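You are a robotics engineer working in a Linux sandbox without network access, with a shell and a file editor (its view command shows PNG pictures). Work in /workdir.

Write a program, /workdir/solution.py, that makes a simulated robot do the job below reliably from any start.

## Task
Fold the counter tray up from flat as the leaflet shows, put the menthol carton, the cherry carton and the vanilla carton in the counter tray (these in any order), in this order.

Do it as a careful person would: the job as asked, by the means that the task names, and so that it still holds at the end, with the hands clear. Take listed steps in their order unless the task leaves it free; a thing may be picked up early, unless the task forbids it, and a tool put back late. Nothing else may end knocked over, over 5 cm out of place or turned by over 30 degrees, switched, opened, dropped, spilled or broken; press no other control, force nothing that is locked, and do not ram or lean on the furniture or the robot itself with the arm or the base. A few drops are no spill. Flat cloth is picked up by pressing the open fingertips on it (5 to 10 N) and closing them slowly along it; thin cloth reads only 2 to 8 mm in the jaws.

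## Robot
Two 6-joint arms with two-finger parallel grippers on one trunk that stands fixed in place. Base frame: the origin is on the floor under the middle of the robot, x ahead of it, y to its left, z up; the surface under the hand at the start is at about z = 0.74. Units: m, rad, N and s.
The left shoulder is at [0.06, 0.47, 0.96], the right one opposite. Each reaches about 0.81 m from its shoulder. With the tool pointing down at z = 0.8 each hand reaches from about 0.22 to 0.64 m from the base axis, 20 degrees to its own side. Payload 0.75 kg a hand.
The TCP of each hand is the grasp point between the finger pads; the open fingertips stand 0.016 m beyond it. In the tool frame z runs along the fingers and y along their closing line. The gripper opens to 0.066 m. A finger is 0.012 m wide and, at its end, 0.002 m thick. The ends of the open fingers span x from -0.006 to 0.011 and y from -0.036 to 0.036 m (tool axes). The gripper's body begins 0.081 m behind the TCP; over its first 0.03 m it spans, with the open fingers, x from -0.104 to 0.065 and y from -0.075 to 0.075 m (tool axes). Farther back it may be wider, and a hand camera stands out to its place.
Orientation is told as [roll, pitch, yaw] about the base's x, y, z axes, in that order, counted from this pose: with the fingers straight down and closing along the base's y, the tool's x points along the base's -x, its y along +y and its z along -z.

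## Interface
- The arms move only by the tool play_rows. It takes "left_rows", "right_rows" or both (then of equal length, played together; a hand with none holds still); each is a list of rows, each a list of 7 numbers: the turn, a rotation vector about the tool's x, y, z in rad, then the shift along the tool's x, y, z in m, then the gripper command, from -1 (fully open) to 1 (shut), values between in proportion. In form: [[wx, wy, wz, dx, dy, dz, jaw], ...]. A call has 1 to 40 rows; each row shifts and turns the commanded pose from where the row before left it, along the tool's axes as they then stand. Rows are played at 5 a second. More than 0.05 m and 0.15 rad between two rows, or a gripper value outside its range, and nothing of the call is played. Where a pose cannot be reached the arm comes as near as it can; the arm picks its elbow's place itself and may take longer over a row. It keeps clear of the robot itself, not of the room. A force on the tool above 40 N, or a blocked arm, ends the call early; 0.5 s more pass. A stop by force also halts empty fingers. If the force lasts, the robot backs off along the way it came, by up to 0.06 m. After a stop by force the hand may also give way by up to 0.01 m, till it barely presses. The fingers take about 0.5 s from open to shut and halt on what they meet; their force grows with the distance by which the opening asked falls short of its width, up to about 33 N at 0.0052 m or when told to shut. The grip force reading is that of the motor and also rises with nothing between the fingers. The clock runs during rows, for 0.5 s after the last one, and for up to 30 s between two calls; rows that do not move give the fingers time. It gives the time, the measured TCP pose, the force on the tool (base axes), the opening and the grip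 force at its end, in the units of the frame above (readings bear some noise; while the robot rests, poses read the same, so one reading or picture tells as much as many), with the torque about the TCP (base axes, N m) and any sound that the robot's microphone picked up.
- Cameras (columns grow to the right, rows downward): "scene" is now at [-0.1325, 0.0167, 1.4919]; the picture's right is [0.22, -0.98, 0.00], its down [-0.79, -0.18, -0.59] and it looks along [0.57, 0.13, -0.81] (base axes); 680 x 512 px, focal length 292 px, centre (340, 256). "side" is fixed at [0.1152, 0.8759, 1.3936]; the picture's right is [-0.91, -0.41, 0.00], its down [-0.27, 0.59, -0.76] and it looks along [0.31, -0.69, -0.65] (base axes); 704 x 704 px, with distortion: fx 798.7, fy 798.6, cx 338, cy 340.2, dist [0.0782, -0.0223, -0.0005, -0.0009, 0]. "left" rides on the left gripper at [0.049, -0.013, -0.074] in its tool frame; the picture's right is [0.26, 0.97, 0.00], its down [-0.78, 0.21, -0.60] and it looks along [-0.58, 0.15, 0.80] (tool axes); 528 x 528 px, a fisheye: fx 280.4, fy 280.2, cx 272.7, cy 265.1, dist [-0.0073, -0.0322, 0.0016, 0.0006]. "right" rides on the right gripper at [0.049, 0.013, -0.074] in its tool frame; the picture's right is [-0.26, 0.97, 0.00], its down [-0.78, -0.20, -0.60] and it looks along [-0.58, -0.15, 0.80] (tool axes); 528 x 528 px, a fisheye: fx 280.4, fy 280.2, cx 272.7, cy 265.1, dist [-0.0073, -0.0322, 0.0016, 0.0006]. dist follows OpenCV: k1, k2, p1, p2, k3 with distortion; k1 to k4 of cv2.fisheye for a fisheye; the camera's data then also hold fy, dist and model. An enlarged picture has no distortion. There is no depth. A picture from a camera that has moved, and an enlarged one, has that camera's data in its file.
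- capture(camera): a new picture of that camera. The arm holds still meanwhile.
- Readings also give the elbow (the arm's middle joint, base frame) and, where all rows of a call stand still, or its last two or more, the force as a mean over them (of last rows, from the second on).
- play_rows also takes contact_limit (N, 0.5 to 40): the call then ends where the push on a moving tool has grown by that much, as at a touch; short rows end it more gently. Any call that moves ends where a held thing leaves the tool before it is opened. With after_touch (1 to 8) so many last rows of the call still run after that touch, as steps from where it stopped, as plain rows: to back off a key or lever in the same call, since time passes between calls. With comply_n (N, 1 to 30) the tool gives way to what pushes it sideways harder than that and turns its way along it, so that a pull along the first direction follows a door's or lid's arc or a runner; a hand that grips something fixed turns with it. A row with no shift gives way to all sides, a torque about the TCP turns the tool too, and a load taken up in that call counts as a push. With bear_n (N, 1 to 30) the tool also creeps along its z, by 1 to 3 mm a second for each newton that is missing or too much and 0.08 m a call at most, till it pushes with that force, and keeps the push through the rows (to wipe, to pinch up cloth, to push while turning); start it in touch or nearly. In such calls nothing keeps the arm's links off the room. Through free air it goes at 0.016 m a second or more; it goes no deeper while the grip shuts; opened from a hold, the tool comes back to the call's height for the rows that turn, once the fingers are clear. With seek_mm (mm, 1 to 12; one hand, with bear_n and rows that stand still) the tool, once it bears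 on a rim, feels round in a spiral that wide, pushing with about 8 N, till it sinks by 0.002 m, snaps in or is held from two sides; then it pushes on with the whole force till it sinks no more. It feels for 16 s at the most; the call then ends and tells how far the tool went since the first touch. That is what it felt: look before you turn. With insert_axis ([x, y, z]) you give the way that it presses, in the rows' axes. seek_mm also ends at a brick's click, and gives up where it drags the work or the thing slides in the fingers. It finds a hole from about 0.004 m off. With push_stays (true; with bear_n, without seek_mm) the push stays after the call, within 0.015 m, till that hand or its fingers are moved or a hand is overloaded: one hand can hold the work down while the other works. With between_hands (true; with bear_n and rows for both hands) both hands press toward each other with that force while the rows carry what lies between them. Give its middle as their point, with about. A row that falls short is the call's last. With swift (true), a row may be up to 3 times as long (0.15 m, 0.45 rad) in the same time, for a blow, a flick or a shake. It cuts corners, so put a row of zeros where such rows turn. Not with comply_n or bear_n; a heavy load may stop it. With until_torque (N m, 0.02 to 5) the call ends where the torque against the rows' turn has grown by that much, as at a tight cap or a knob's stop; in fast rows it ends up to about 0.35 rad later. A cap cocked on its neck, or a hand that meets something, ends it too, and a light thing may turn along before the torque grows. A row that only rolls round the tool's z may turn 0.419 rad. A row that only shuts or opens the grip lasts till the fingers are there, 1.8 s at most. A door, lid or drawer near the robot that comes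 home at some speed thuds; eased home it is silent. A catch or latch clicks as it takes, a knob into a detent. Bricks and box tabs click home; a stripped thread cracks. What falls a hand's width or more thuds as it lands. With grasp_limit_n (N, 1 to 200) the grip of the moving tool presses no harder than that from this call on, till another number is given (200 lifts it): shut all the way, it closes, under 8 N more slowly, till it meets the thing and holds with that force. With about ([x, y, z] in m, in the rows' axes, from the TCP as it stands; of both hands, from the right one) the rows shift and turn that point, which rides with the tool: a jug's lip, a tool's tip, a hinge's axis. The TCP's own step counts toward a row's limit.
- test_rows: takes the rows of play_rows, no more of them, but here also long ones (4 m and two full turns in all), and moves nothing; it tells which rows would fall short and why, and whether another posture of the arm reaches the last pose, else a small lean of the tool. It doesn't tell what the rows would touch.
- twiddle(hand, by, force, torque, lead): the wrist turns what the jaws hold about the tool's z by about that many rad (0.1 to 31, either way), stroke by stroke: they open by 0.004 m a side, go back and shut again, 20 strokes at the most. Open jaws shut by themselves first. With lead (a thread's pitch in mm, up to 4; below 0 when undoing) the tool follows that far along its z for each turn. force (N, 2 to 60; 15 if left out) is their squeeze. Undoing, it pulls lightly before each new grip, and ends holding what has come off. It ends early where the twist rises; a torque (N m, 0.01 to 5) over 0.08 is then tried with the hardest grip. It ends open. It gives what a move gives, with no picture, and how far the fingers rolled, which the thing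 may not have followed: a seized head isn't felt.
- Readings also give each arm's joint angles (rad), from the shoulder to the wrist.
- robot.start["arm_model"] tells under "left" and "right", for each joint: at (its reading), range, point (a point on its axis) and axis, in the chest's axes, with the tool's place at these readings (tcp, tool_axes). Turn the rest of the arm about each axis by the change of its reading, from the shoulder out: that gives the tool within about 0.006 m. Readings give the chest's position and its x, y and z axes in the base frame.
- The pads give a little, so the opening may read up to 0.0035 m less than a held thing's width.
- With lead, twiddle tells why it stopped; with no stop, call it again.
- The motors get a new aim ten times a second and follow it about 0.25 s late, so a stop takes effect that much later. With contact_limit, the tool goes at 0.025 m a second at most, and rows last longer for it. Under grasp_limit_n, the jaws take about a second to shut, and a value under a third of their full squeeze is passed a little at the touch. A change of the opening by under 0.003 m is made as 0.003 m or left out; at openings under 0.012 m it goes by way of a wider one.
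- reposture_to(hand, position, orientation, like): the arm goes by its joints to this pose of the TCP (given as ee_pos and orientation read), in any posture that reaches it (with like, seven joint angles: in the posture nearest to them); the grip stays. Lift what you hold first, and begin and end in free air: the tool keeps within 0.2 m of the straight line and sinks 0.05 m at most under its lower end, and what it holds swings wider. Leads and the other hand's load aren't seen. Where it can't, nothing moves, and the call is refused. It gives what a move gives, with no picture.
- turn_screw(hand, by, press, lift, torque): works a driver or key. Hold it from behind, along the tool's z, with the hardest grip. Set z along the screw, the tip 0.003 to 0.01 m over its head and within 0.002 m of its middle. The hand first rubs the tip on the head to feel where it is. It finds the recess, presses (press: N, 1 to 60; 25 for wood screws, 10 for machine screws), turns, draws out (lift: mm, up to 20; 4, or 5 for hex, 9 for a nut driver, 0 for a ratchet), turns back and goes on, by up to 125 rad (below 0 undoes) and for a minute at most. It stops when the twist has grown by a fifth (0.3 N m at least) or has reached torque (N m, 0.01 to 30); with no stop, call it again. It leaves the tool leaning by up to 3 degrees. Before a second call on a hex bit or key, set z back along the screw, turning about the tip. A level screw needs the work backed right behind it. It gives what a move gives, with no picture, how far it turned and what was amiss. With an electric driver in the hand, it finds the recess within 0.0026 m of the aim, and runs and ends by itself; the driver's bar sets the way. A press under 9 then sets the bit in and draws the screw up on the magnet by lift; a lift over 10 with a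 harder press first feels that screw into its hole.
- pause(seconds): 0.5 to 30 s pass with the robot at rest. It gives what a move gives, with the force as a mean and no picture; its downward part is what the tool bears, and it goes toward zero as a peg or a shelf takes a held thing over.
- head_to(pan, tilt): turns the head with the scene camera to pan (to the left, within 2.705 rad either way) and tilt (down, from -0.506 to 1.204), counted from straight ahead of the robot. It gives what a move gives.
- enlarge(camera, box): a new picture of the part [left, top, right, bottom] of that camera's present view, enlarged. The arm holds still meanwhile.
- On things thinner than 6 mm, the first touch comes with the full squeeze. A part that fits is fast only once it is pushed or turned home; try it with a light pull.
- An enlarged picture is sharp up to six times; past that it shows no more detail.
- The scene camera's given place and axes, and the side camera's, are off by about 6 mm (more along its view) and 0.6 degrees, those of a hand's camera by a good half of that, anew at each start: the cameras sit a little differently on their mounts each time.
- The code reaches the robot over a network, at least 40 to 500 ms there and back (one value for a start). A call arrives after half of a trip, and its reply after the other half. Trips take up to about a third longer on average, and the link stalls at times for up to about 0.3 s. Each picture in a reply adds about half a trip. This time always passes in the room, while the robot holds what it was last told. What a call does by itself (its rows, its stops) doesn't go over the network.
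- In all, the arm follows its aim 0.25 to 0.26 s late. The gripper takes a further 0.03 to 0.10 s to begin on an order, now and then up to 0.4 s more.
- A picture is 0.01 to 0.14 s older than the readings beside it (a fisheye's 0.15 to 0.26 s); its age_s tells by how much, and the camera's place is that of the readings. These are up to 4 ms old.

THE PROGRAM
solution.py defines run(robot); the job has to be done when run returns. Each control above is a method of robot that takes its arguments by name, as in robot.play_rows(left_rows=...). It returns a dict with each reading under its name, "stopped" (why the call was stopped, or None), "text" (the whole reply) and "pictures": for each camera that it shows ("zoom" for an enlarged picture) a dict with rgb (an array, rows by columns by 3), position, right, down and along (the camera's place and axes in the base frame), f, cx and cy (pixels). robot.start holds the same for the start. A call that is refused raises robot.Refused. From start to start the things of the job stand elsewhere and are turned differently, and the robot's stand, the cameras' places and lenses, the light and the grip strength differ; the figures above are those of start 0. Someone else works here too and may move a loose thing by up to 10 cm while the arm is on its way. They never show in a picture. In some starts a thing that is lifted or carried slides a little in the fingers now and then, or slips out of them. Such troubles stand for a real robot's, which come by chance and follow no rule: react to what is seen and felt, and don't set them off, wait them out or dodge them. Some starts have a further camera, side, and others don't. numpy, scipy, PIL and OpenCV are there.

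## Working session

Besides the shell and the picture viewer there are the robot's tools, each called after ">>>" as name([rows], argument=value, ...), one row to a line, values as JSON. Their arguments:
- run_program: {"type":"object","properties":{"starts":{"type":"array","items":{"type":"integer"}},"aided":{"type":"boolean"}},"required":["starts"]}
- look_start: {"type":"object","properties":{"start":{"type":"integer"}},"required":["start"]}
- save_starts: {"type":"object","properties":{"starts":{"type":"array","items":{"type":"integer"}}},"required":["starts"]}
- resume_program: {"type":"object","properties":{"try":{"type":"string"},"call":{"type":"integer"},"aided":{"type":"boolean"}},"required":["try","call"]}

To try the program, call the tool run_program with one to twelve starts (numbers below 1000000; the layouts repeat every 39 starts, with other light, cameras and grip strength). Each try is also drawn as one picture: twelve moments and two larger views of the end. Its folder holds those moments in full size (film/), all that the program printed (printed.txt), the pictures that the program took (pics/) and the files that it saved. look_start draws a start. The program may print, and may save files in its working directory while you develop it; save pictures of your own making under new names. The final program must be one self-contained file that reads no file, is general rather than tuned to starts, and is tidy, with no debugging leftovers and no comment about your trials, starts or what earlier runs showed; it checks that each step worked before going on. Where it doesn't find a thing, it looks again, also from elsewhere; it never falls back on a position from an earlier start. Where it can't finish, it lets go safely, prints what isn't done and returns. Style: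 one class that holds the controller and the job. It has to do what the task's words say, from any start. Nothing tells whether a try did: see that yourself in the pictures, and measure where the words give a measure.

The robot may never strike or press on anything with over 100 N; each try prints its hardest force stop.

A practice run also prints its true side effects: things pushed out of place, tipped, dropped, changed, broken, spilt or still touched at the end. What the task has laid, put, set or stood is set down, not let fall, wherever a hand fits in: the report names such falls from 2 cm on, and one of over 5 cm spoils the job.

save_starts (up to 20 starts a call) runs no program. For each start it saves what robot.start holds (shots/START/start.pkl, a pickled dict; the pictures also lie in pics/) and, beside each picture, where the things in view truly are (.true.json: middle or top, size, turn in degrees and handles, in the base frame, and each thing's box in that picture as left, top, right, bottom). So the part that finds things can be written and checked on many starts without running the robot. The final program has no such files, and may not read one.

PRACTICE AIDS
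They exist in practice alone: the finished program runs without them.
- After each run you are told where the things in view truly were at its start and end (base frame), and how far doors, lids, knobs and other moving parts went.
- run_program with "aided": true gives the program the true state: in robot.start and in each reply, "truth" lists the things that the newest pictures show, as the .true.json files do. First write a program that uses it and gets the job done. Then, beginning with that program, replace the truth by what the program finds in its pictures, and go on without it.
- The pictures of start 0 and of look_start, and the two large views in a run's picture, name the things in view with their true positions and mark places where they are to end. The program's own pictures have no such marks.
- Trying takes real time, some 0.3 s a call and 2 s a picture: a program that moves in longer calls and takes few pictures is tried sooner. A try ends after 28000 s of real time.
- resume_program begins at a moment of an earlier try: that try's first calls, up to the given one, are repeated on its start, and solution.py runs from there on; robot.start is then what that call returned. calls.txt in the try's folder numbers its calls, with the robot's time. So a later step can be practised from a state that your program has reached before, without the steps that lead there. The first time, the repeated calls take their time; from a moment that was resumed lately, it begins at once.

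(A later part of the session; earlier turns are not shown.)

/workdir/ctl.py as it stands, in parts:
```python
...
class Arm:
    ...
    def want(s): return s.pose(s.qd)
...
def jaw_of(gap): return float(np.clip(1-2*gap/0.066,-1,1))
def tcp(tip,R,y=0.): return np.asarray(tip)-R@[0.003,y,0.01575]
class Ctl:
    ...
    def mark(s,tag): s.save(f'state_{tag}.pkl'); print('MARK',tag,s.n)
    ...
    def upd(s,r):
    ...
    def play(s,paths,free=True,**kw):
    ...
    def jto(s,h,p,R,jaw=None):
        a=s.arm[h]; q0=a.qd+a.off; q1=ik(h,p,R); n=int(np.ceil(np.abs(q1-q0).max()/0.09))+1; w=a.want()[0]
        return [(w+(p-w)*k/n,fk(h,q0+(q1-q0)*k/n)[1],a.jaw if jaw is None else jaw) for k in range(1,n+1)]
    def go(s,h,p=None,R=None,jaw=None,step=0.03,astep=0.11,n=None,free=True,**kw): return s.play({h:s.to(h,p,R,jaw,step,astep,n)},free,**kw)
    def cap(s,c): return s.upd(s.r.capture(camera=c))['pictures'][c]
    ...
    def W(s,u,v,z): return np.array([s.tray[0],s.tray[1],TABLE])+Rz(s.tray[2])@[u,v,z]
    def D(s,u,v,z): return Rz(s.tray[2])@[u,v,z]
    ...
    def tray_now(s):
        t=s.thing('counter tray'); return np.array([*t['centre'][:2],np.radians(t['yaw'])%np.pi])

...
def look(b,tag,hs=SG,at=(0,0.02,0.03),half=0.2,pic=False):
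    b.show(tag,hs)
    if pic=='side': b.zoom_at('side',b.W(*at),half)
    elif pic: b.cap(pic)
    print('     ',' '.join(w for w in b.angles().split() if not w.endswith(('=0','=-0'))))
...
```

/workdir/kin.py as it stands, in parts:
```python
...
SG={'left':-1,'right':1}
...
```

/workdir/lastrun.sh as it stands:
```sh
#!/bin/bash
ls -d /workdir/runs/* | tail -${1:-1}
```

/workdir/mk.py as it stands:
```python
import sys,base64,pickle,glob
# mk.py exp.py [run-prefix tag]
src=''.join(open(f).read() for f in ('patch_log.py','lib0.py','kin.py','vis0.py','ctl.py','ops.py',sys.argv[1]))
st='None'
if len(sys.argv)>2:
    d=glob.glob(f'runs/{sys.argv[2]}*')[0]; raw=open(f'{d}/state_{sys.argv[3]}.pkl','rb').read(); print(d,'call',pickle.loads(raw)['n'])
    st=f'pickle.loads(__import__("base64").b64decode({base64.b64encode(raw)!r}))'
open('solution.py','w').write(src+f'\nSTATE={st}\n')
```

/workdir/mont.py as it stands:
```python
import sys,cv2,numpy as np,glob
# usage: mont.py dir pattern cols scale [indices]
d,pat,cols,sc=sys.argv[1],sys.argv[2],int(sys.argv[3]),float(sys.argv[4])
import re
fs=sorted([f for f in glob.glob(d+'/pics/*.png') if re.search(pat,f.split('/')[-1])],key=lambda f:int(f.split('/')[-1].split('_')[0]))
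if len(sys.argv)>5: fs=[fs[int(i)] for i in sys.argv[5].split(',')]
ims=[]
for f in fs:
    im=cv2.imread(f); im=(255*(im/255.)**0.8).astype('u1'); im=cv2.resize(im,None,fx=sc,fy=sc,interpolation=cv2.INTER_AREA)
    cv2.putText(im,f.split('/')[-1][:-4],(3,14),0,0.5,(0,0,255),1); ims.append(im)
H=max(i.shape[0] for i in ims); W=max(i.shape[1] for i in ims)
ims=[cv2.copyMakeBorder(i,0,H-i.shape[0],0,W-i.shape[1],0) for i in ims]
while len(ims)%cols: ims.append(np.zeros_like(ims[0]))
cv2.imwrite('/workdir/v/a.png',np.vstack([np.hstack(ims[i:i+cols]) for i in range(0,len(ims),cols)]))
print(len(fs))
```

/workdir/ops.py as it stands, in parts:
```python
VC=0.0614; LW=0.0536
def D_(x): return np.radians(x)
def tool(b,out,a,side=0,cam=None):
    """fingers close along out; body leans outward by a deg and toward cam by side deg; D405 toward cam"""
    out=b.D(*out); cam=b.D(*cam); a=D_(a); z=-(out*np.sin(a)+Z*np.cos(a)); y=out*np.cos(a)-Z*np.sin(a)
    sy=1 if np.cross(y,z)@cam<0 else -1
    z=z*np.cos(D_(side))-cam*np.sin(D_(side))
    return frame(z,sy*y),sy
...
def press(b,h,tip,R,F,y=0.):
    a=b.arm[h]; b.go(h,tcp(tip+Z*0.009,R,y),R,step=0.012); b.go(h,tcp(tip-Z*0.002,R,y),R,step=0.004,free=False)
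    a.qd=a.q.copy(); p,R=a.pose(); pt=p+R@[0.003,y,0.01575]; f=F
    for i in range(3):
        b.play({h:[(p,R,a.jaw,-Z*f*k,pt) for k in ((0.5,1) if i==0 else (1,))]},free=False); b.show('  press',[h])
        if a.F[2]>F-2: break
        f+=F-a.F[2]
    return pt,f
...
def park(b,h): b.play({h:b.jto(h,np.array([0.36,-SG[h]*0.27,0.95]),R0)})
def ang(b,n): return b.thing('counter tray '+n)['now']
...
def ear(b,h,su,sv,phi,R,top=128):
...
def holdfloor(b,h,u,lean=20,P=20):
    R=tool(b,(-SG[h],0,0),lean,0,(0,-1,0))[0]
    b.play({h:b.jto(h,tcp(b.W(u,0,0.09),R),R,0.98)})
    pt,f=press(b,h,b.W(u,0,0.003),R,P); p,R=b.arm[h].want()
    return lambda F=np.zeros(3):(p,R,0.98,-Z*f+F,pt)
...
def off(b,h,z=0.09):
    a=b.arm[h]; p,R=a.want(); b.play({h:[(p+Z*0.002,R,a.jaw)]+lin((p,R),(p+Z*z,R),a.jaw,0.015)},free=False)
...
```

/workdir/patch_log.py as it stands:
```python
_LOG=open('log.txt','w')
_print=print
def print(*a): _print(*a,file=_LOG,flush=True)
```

```bash
cd /workdir; cat $(./lastrun.sh)/log.txt | cut -c1-130
```

```text
light t=329.7 | l tip=[109.5  -0.4  23.3] e=[-0.  -4.   3.8] a=0.7 F=[-1.3 -4.1 -5.6] g=8.4 10.3
      [0.381, 0.006, 0.742] yaw 86.0 tilt 0 bw=92 fw=83 lbe=-7 lfe=-1 rbe=90 rfe=90 riw=121 row=90 rwt=58
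free t=333.6 | r tip=[-60.4  62.9 108.9] e=[-2.4 -0.2 -1.1] a=0.2 F=[-1.7 -1.8 -5.7] g=44.8 0.1
      [0.383, 0.01, 0.743] yaw 86.0 tilt 0 bw=92 fw=83 lbe=-7 lfe=-1 rbe=90 rfe=90 riw=120 row=90 rwt=60
wall held t=339.4 | r tip=[-60.6 -60.7  18.1] e=[-0.8 -0.6 -1.9] a=0.9 F=[3.2 1.3 4.8] g=3.0 24.4
      [0.382, 0.011, 0.743] yaw 85.0 tilt 1 bw=92 fw=83 lbe=-7 lfe=-1 rbe=90 rfe=90 riw=120 row=90 rwt=60
in t=340.8 | r tip=[-61.2 -57.5  20. ] e=[-2.  -1.2  0.1] a=0.7 F=[-6.9 -5.2  6.4] g=2.7 24.3
      [0.381, 0.01, 0.743] yaw 84.0 tilt 1 bw=91 fw=90 lbe=-7 lfe=-1 rbe=90 rfe=90 riw=119 row=90 rwt=61
MARK both 211
down t=342.1 | l tip=[112.8  -4.2  22.3] e=[ 3.9 -1.   7.9] a=1.1 F=[-1.7  0.8 12.8] g=8.6 10.6
      [0.38, 0.01, 0.742] yaw 84.0 tilt 0 bw=91 fw=91 lbe=-7 lfe=-1 rbe=90 rfe=90 riw=119 row=90 rwt=61
down t=343.8 | l tip=[112.9  -5.1  19.4] e=[ 4.7 -0.9 10. ] a=1.3 F=[-2.1  1.3 15. ] g=8.6 9.2
      [0.381, 0.01, 0.741] yaw 84.0 tilt 0 bw=91 fw=92 lbe=-7 lfe=-1 rbe=90 rfe=90 riw=119 row=90 rwt=61
down t=345.1 | l tip=[112.9  -5.2  14.9] e=[ 4.8 -1.  10.5] a=1.2 F=[-3.4  3.9 15. ] g=9.2 9.4
      [0.381, 0.01, 0.741] yaw 84.0 tilt 0 bw=91 fw=92 lbe=-7 lfe=-1 rbe=90 rfe=90 riw=119 row=90 rwt=61
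hard t=346.3 | l tip=[112.8  -5.4  14.5] e=[ 5.  -1.  10.1] a=1.2 F=[-3.9  4.3 15.5] g=8.4 24.5
      [0.381, 0.01, 0.741] yaw 84.0 tilt 0 bw=91 fw=92 lbe=-7 lfe=-1 rbe=90 rfe=90 riw=119 row=90 rwt=61
down t=347.8 | l tip=[110.5  -8.7  14.4] e=[ 8.  -3.5 18.9] a=1.9 F=[-7.5  8.2 23.2] g=8.4 23.6
      [0.383, 0.007, 0.741] yaw 84.0 tilt 0 bw=91 fw=92 lbe=-7 lfe=-1 rbe=90 rfe=90 riw=119 row=90 rwt=61
open t=349.3 | l tip=[110.8  -7.3   3.9] e=[ 6.7 -3.1  8.5] a=1.5 F=[-5.1  5.7 11.5] g=29.7 0.1
      [0.384, 0.007, 0.741] yaw 84.0 tilt 0 bw=84 fw=92 lbe=-7 lfe=-1 rbe=90 rfe=90 riw=113 row=90 rwt=54
open t=351.4 | l tip=[114.6  -3.4  87.1] e=[3.3 0.7 1.6] a=0.4 F=[ 0.  -0.7 -4.7] g=30.2 0.1
      [0.382, 0.008, 0.742] yaw 84.0 tilt 0 bw=82 fw=92 lbe=-7 lfe=-1 rbe=88 rfe=89 riw=80 row=82 rwt=42
```

```bash
cd /workdir
cat >> ops.py <<'E'
def crease2(b,h,hh,sv,n=2,top=146,F=22,r=0.048):
    s=-SG[h]; a=b.arm[h]; u=s*0.02
    Rh=tool(b,(0,-sv,0),0,25,(-s,0,0))[0]; R=tool(b,(0,1,0),0,25,(s,0,0))[0]
    def P(ph,r=r,F=0):
        d=b.D(0,sv*np.cos(D_(ph)),np.sin(D_(ph))); n=b.D(0,-sv*np.sin(D_(ph)),np.cos(D_(ph))); t=b.W(u,sv*VC,0.0015)+d*r-n*0.003
        return (tcp(t,R),R,0.98,n*min(F,7)-Z*max(F-7,0),t)
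    w=P(50,0.048)
    b.play({h:b.jto(h,w[0]+Z*0.05+b.D(s*0.04,0,0),R,0.98)})
    b.play({hh:b.jto(hh,tcp(b.W(-s*0.03,-sv*0.02,0.09),Rh),Rh,0.98)})
    pt,f=press(b,hh,b.W(-s*0.03,-sv*0.02,0.003),Rh,22)
    b.go(h,w[0],step=0.015)
    for k in range(n):
        b.play({h:[P(x,r-0.003*(x<135),np.interp(x,[65,125,135,top],[0,7,7,F])) for x in np.r_[np.linspace(60,130,8),np.linspace(134,top,4)]]},free=False); look(b,f'to {top}',[h],pic='side' if k==0 else 0)
        if k==n-1: b.upd(b.r.pause(seconds=5)); look(b,'wait',[h])
        b.play({h:[P(x,r-0.003) for x in (top,135,125,110,100,94,88,82,76,65)]},free=False); look(b,'back',[h]); F+=3
    b.go(h,a.want()[0]+Z*0.06+b.D(s*0.04,0,0),step=0.015); off(b,hh); look(b,'off',[])
def earpinch(b,h,su,sv,n=3):
    a=b.arm[h]; R,sy=tool(b,(0,sv,0),4,12,(su,0,0)); g=0.056
    def P(u,v,g,z=0.025): return (tcp(b.W(su*u,sv*v,z),R,-sy*g/2),R,jaw_of(g))
    w=P(0.15,0.03,g); b.play({h:b.jto(h,w[0]+Z*0.06,R,w[2])}); b.go(h,w[0],step=0.015)
    for k in range(n):
        b.play({h:[P(u,0.03,g) for u in (0.135,0.125,0.115,0.105,0.097,0.092)]},free=False); look(b,'pushed',[h])
        b.play({h:[P(0.092,v,x) for v,x in ((.032,.045),(.034,.034),(.037,.028),(.04,.024),(.043,0),(.044,0),(.044,0))]},free=False); look(b,'pinched',[h],pic='side' if k==0 else 0)
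        b.play({h:[P(0.092,v,x) for v,x in ((.04,.026),(.035,.035),(.03,.05))]+[P(u,0.03,g) for u in (0.1,0.108,0.116,0.124,0.132,0.14)]},free=False); look(b,'back',[h])
    off(b,h,0.06)
E
cat > e40.py <<'E'
def job(b):
    b.cap('side'); b.tray=b.tray_now(); crease2(b,'left','right',-1); crease2(b,'left','right',1); b.mark('walls')
    b.cap('side'); b.tray=b.tray_now(); park(b,'left'); H=holdfloor(b,'right',-0.05); R=tool(b,(1,0,0),20,0,(0,-1,0))[0]
    ear(b,'left',1,1,ang(b,'back wall'),R); ear(b,'left',1,-1,86,R); b.mark('ears')
    earpinch(b,'left',1,1); earpinch(b,'left',1,-1); b.mark('ears2')
E
python3 mk.py e40.py 055 walls
```

```text
runs/055_start33 call 122
```

>>> resume_program(try="055_start33", call=122, aided=true)

```text
start 33: the program ran to its end; ended at 278 s after 42 calls; force stops 1, the hardest at 40 N; side effects: ct tray is still touched; ct tray right back ear is still touched; picture: runs/060_start33/film.png
truly, at the start (base frame, m): counter tray middle [0.383, 0.014, 0.741], turned 88.0 degrees; menthol carton middle [0.546, 0.413, 0.762], turned -117.0 degrees; counter tray inside top [0.379, 0.014, 0.743], turned 88.0 degrees; cherry carton middle [0.604, -0.29, 0.762], turned 134.0 degrees; vanilla carton middle [0.396, -0.309, 0.762], turned -142.0 degrees; counter tray right wall top middle [0.388, 0.186, 0.741], turned to 0.0 degrees (shut 90.0, open 0.0); counter tray right outer wall middle [0.387, 0.156, 0.741], turned to 0.0 degrees (shut 90.0, open 0.0); counter tray right inner wall middle [0.389, 0.216, 0.741], turned to 0.0 degrees (shut 90.0, open 0.0); counter tray right back ear middle [0.3, 0.156, 0.741], turned to 0.0 degrees (shut 90.0, open 0.0); counter tray right front ear middle [0.474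, 0.151, 0.741], turned to 0.0 degrees (shut 90.0, open 0.0); counter tray back wall middle [0.295, 0.016, 0.741], turned to 0.0 degrees (shut 90.0, open 0.0); counter tray front wall middle [0.472, 0.012, 0.741], turned to 0.0 degrees (shut 90.0, open 0.0); counter tray left inner wall middle [0.378, -0.188, 0.741], turned to 0.0 degrees (shut 90.0, open 0.0); counter tray left wall top middle [0.379, -0.158, 0.741], turned to 0.0 degrees (shut 90.0, open 0.0); counter tray left outer wall middle [0.38, -0.129, 0.741], turned to 0.0 degrees (shut 90.0, open 0.0); counter tray left back ear middle [0.293, -0.123, 0.741], turned to 0.0 degrees (shut 90.0, open 0.0)
truly, at the end (base frame, m): counter tray middle [0.384, 0.008, 0.741], turned 88.0 degrees; menthol carton middle [0.546, 0.413, 0.762], turned -117.0 degrees; counter tray inside top [0.38, 0.008, 0.743], turned 88.0 degrees; cherry carton middle [0.604, -0.29, 0.762], turned 134.0 degrees; vanilla carton middle [0.396, -0.309, 0.762], turned -142.0 degrees; counter tray right back ear middle [0.312, 0.147, 0.765], turned to -24.7 degrees (shut 90.0, open 0.0); counter tray front wall middle [0.444, 0.006, 0.768], turned to 92.9 degrees (shut 90.0, open 0.0); counter tray back wall middle [0.319, 0.01, 0.768], turned to 80.8 degrees (shut 90.0, open 0.0); counter tray left outer wall middle [0.379, -0.135, 0.742], turned to 0.1 degrees (shut 90.0, open 0.0); counter tray right wall top middle [0.39, 0.18, 0.742], turned to -0.1 degrees (shut 90.0, open 0.0); counter tray right outer wall middle [0.389, 0.15, 0.742], turned to 0.1 degrees (shut 90.0, open 0.0); counter tray right inner wall middle [0.391, 0.209, 0.742], turned to -0.0 degrees (shut 90.0, open 0.0); counter tray left front ear middle [0.456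, -0.129, 0.768], turned to -37.9 degrees (shut 90.0, open 0.0); counter tray left back ear middle [0.298, -0.124, 0.764], turned to -35.8 degrees (shut 90.0, open 0.0); counter tray left wall top middle [0.378, -0.165, 0.742], turned to -0.0 degrees (shut 90.0, open 0.0); counter tray left inner wall middle [0.377, -0.194, 0.742], turned to -0.0 degrees (shut 90.0, open 0.0)
truly, parts that move: counter tray right wall top turns from 90 (shut) to 0 (open) degrees: 0 at the start, -0.1 to 0 on the way, -0.1 at the end; counter tray right outer wall turns from 90 (shut) to 0 (open) degrees: 0 at the start, 0 to 0.5 on the way, 0.1 at the end; counter tray right inner wall turns from 90 (shut) to 0 (open) degrees: 0 at the start, 0 to 0 on the way, -0 at the end; counter tray right back ear turns from 90 (shut) to 0 (open) degrees: 0 at the start, -63.1 to 0 on the way, -24.7 at the end; counter tray right front ear turns from 90 (shut) to 0 (open) degrees: 0 at the start, -72.8 to 0.1 on the way, -38 at the end; counter tray back wall turns from 90 (shut) to 0 (open) degrees: 0 at the start, 0 to 156.1 on the way, 80.8 at the end; counter tray front wall turns from 90 (shut) to 0 (open) degrees: 0 at the start, 0 to 159.2 on the way, 92.9 at the end; counter tray left inner wall turns from 90 (shut) to 0 (open) degrees: 0 at the start, 0 to 0 on the way, -0 at the end
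```

```bash
cd /workdir; cat $(./lastrun.sh)/log.txt | grep -v press | cut -c1-130; python3 mont.py $(./lastrun.sh) zoom 4 0.55
```

```text
to 146 t=207.8 | l tip=[ 17.9 -26.5  33.2] e=[ 2.9 -2.1  2.3] a=0.8 F=[14.1 -9.2 12.2] g=0.0 18.7
      [0.384, 0.012, 0.741] yaw 88.0 tilt 0 bw=80 fw=144 lbe=-7 lfe=-19 rbe=-7 rfe=-19
back t=210.7 | l tip=[ 20.6 -83.4  40.5] e=[ 0.2  0.6 -0.5] a=0.4 F=[-9.3  7.1  0.8] g=0.0 18.8
      [0.383, 0.012, 0.741] yaw 88.0 tilt 0 bw=80 fw=81 lbe=-7 lfe=-8 rbe=-7 rfe=-8
to 146 t=213.8 | l tip=[ 18.  -24.3  31.2] e=[ 0.8 -1.9  0.3] a=0.9 F=[ 9.  -6.8 13.7] g=0.0 18.9
      [0.383, 0.012, 0.741] yaw 88.0 tilt 0 bw=80 fw=147 lbe=-7 lfe=-27 rbe=-7 rfe=-27
wait t=219.5 | l tip=[ 18.8 -18.3  22.5] e=[-4.9 -1.1 -8.3] a=0.6 F=[ 8.5 -6.4  9.1] g=0.0 17.9
      [0.382, 0.012, 0.741] yaw 88.0 tilt 0 bw=80 fw=159 lbe=-7 lfe=-73 rbe=-7 rfe=-73
back t=222.2 | l tip=[ 20.7 -82.9  39.6] e=[-0.2  0.8 -1.5] a=0.5 F=[-8.2  8.1  1.3] g=0.0 19.1
      [0.382, 0.012, 0.741] yaw 88.0 tilt 0 bw=80 fw=93 lbe=-7 lfe=-38 rbe=-7 rfe=-38
off t=226.1
      [0.382, 0.011, 0.741] yaw 88.0 tilt 0 bw=80 fw=93 lbe=-7 lfe=-38 rbe=-7 rfe=-38
to 146 t=240.8 | l tip=[21.8 25.8 31.7] e=[-2.3  1.8  0.9] a=0.6 F=[-11.5   7.3  18.4] g=0.0 19.0
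      [0.382, 0.012, 0.741] yaw 88.0 tilt 0 bw=148 fw=93 lbe=-30 lfe=-38 rbe=-30 rfe=-38
back t=243.7 | l tip=[18.8 83.  41.4] e=[ 0.1 -1.2  0.4] a=0.1 F=[ 4.9 -6.6 -4.2] g=0.0 18.3
      [0.382, 0.012, 0.741] yaw 88.0 tilt 0 bw=84 fw=93 lbe=-14 lfe=-38 rbe=-14 rfe=-38
to 146 t=246.8 | l tip=[22.6 25.  30.4] e=[-1.5  2.5 -0.4] a=0.7 F=[-9.4  6.6 18.9] g=0.0 18.5
      [0.382, 0.012, 0.741] yaw 88.0 tilt 0 bw=149 fw=93 lbe=-32 lfe=-38 rbe=-32 rfe=-38
wait t=252.5 | l tip=[22.8 22.4 25.5] e=[ 1.1  2.6 -5.3] a=0.9 F=[-2.2 -2.4 10.2] g=0.0 18.5
      [0.382, 0.012, 0.741] yaw 88.0 tilt 0 bw=156 fw=93 lbe=-63 lfe=-38 rbe=-63 rfe=-38
back t=255.1 | l tip=[18.8 83.  41.6] e=[ 0.  -1.2  0.6] a=0.2 F=[ 5.6 -6.4 -4.3] g=0.0 18.9
      [0.382, 0.012, 0.741] yaw 88.0 tilt 0 bw=92 fw=93 lbe=-33 lfe=-38 rbe=-33 rfe=-38
off t=259.1
      [0.381, 0.011, 0.741] yaw 88.0 tilt 0 bw=92 fw=93 lbe=-33 lfe=-38 rbe=-33 rfe=-38
MARK walls 154
   >> stopped in row 3 (left hand): the force on the tool passed its limit at 40 N (the readings are from after the stop); the com
STOPPED t=278.0 | l tip=[151.9  79.1  38.4] e=[0. 0. 0.] a=0.0 F=[2.7 0.6 5.3] g=0.0 18.6 | r tip=[-51.7  -3.5   3. ] e=[ 3.  -3.2
[0.384, 0.008, 0.741] yaw 88.0 tilt 0 bw=81 fw=93 lbe=-36 lfe=-38 liw=-0 low=0 lwt=-0 rbe=-24 riw=-0 row=0 rwt=-0
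STOP stopped
2
```

```bash
cd /workdir; ls
```

```text
an1.py
an2.py
an3.py
an4.py
an5.py
an6.py
an7.py
cal.pkl
ctl.py
e1.py
e10.py
e11.py
e12.py
e13.py
e14.py
e15.py
e16.py
e17.py
e18.py
e19.py
e2.py
e20.py
e21.py
e22.py
e23.py
e24.py
e25.py
e26.py
e27.py
e28.py
e29.py
e3.py
e30.py
e31.py
e32.py
e33.py
e34.py
e35.py
e36.py
e37.py
e38.py
e39.py
e4.py
e40.py
e5.py
e6.py
e7.py
e8.py
e9.py
geo.py
kin.py
lastrun.sh
lay.py
lib0.py
mk.py
mont.py
off.py
ops.py
ortho.py
patch_log.py
pics
poses.pkl
runs
shots
solution.py
start0
summ.py
t1.py
v
vis0.py
```

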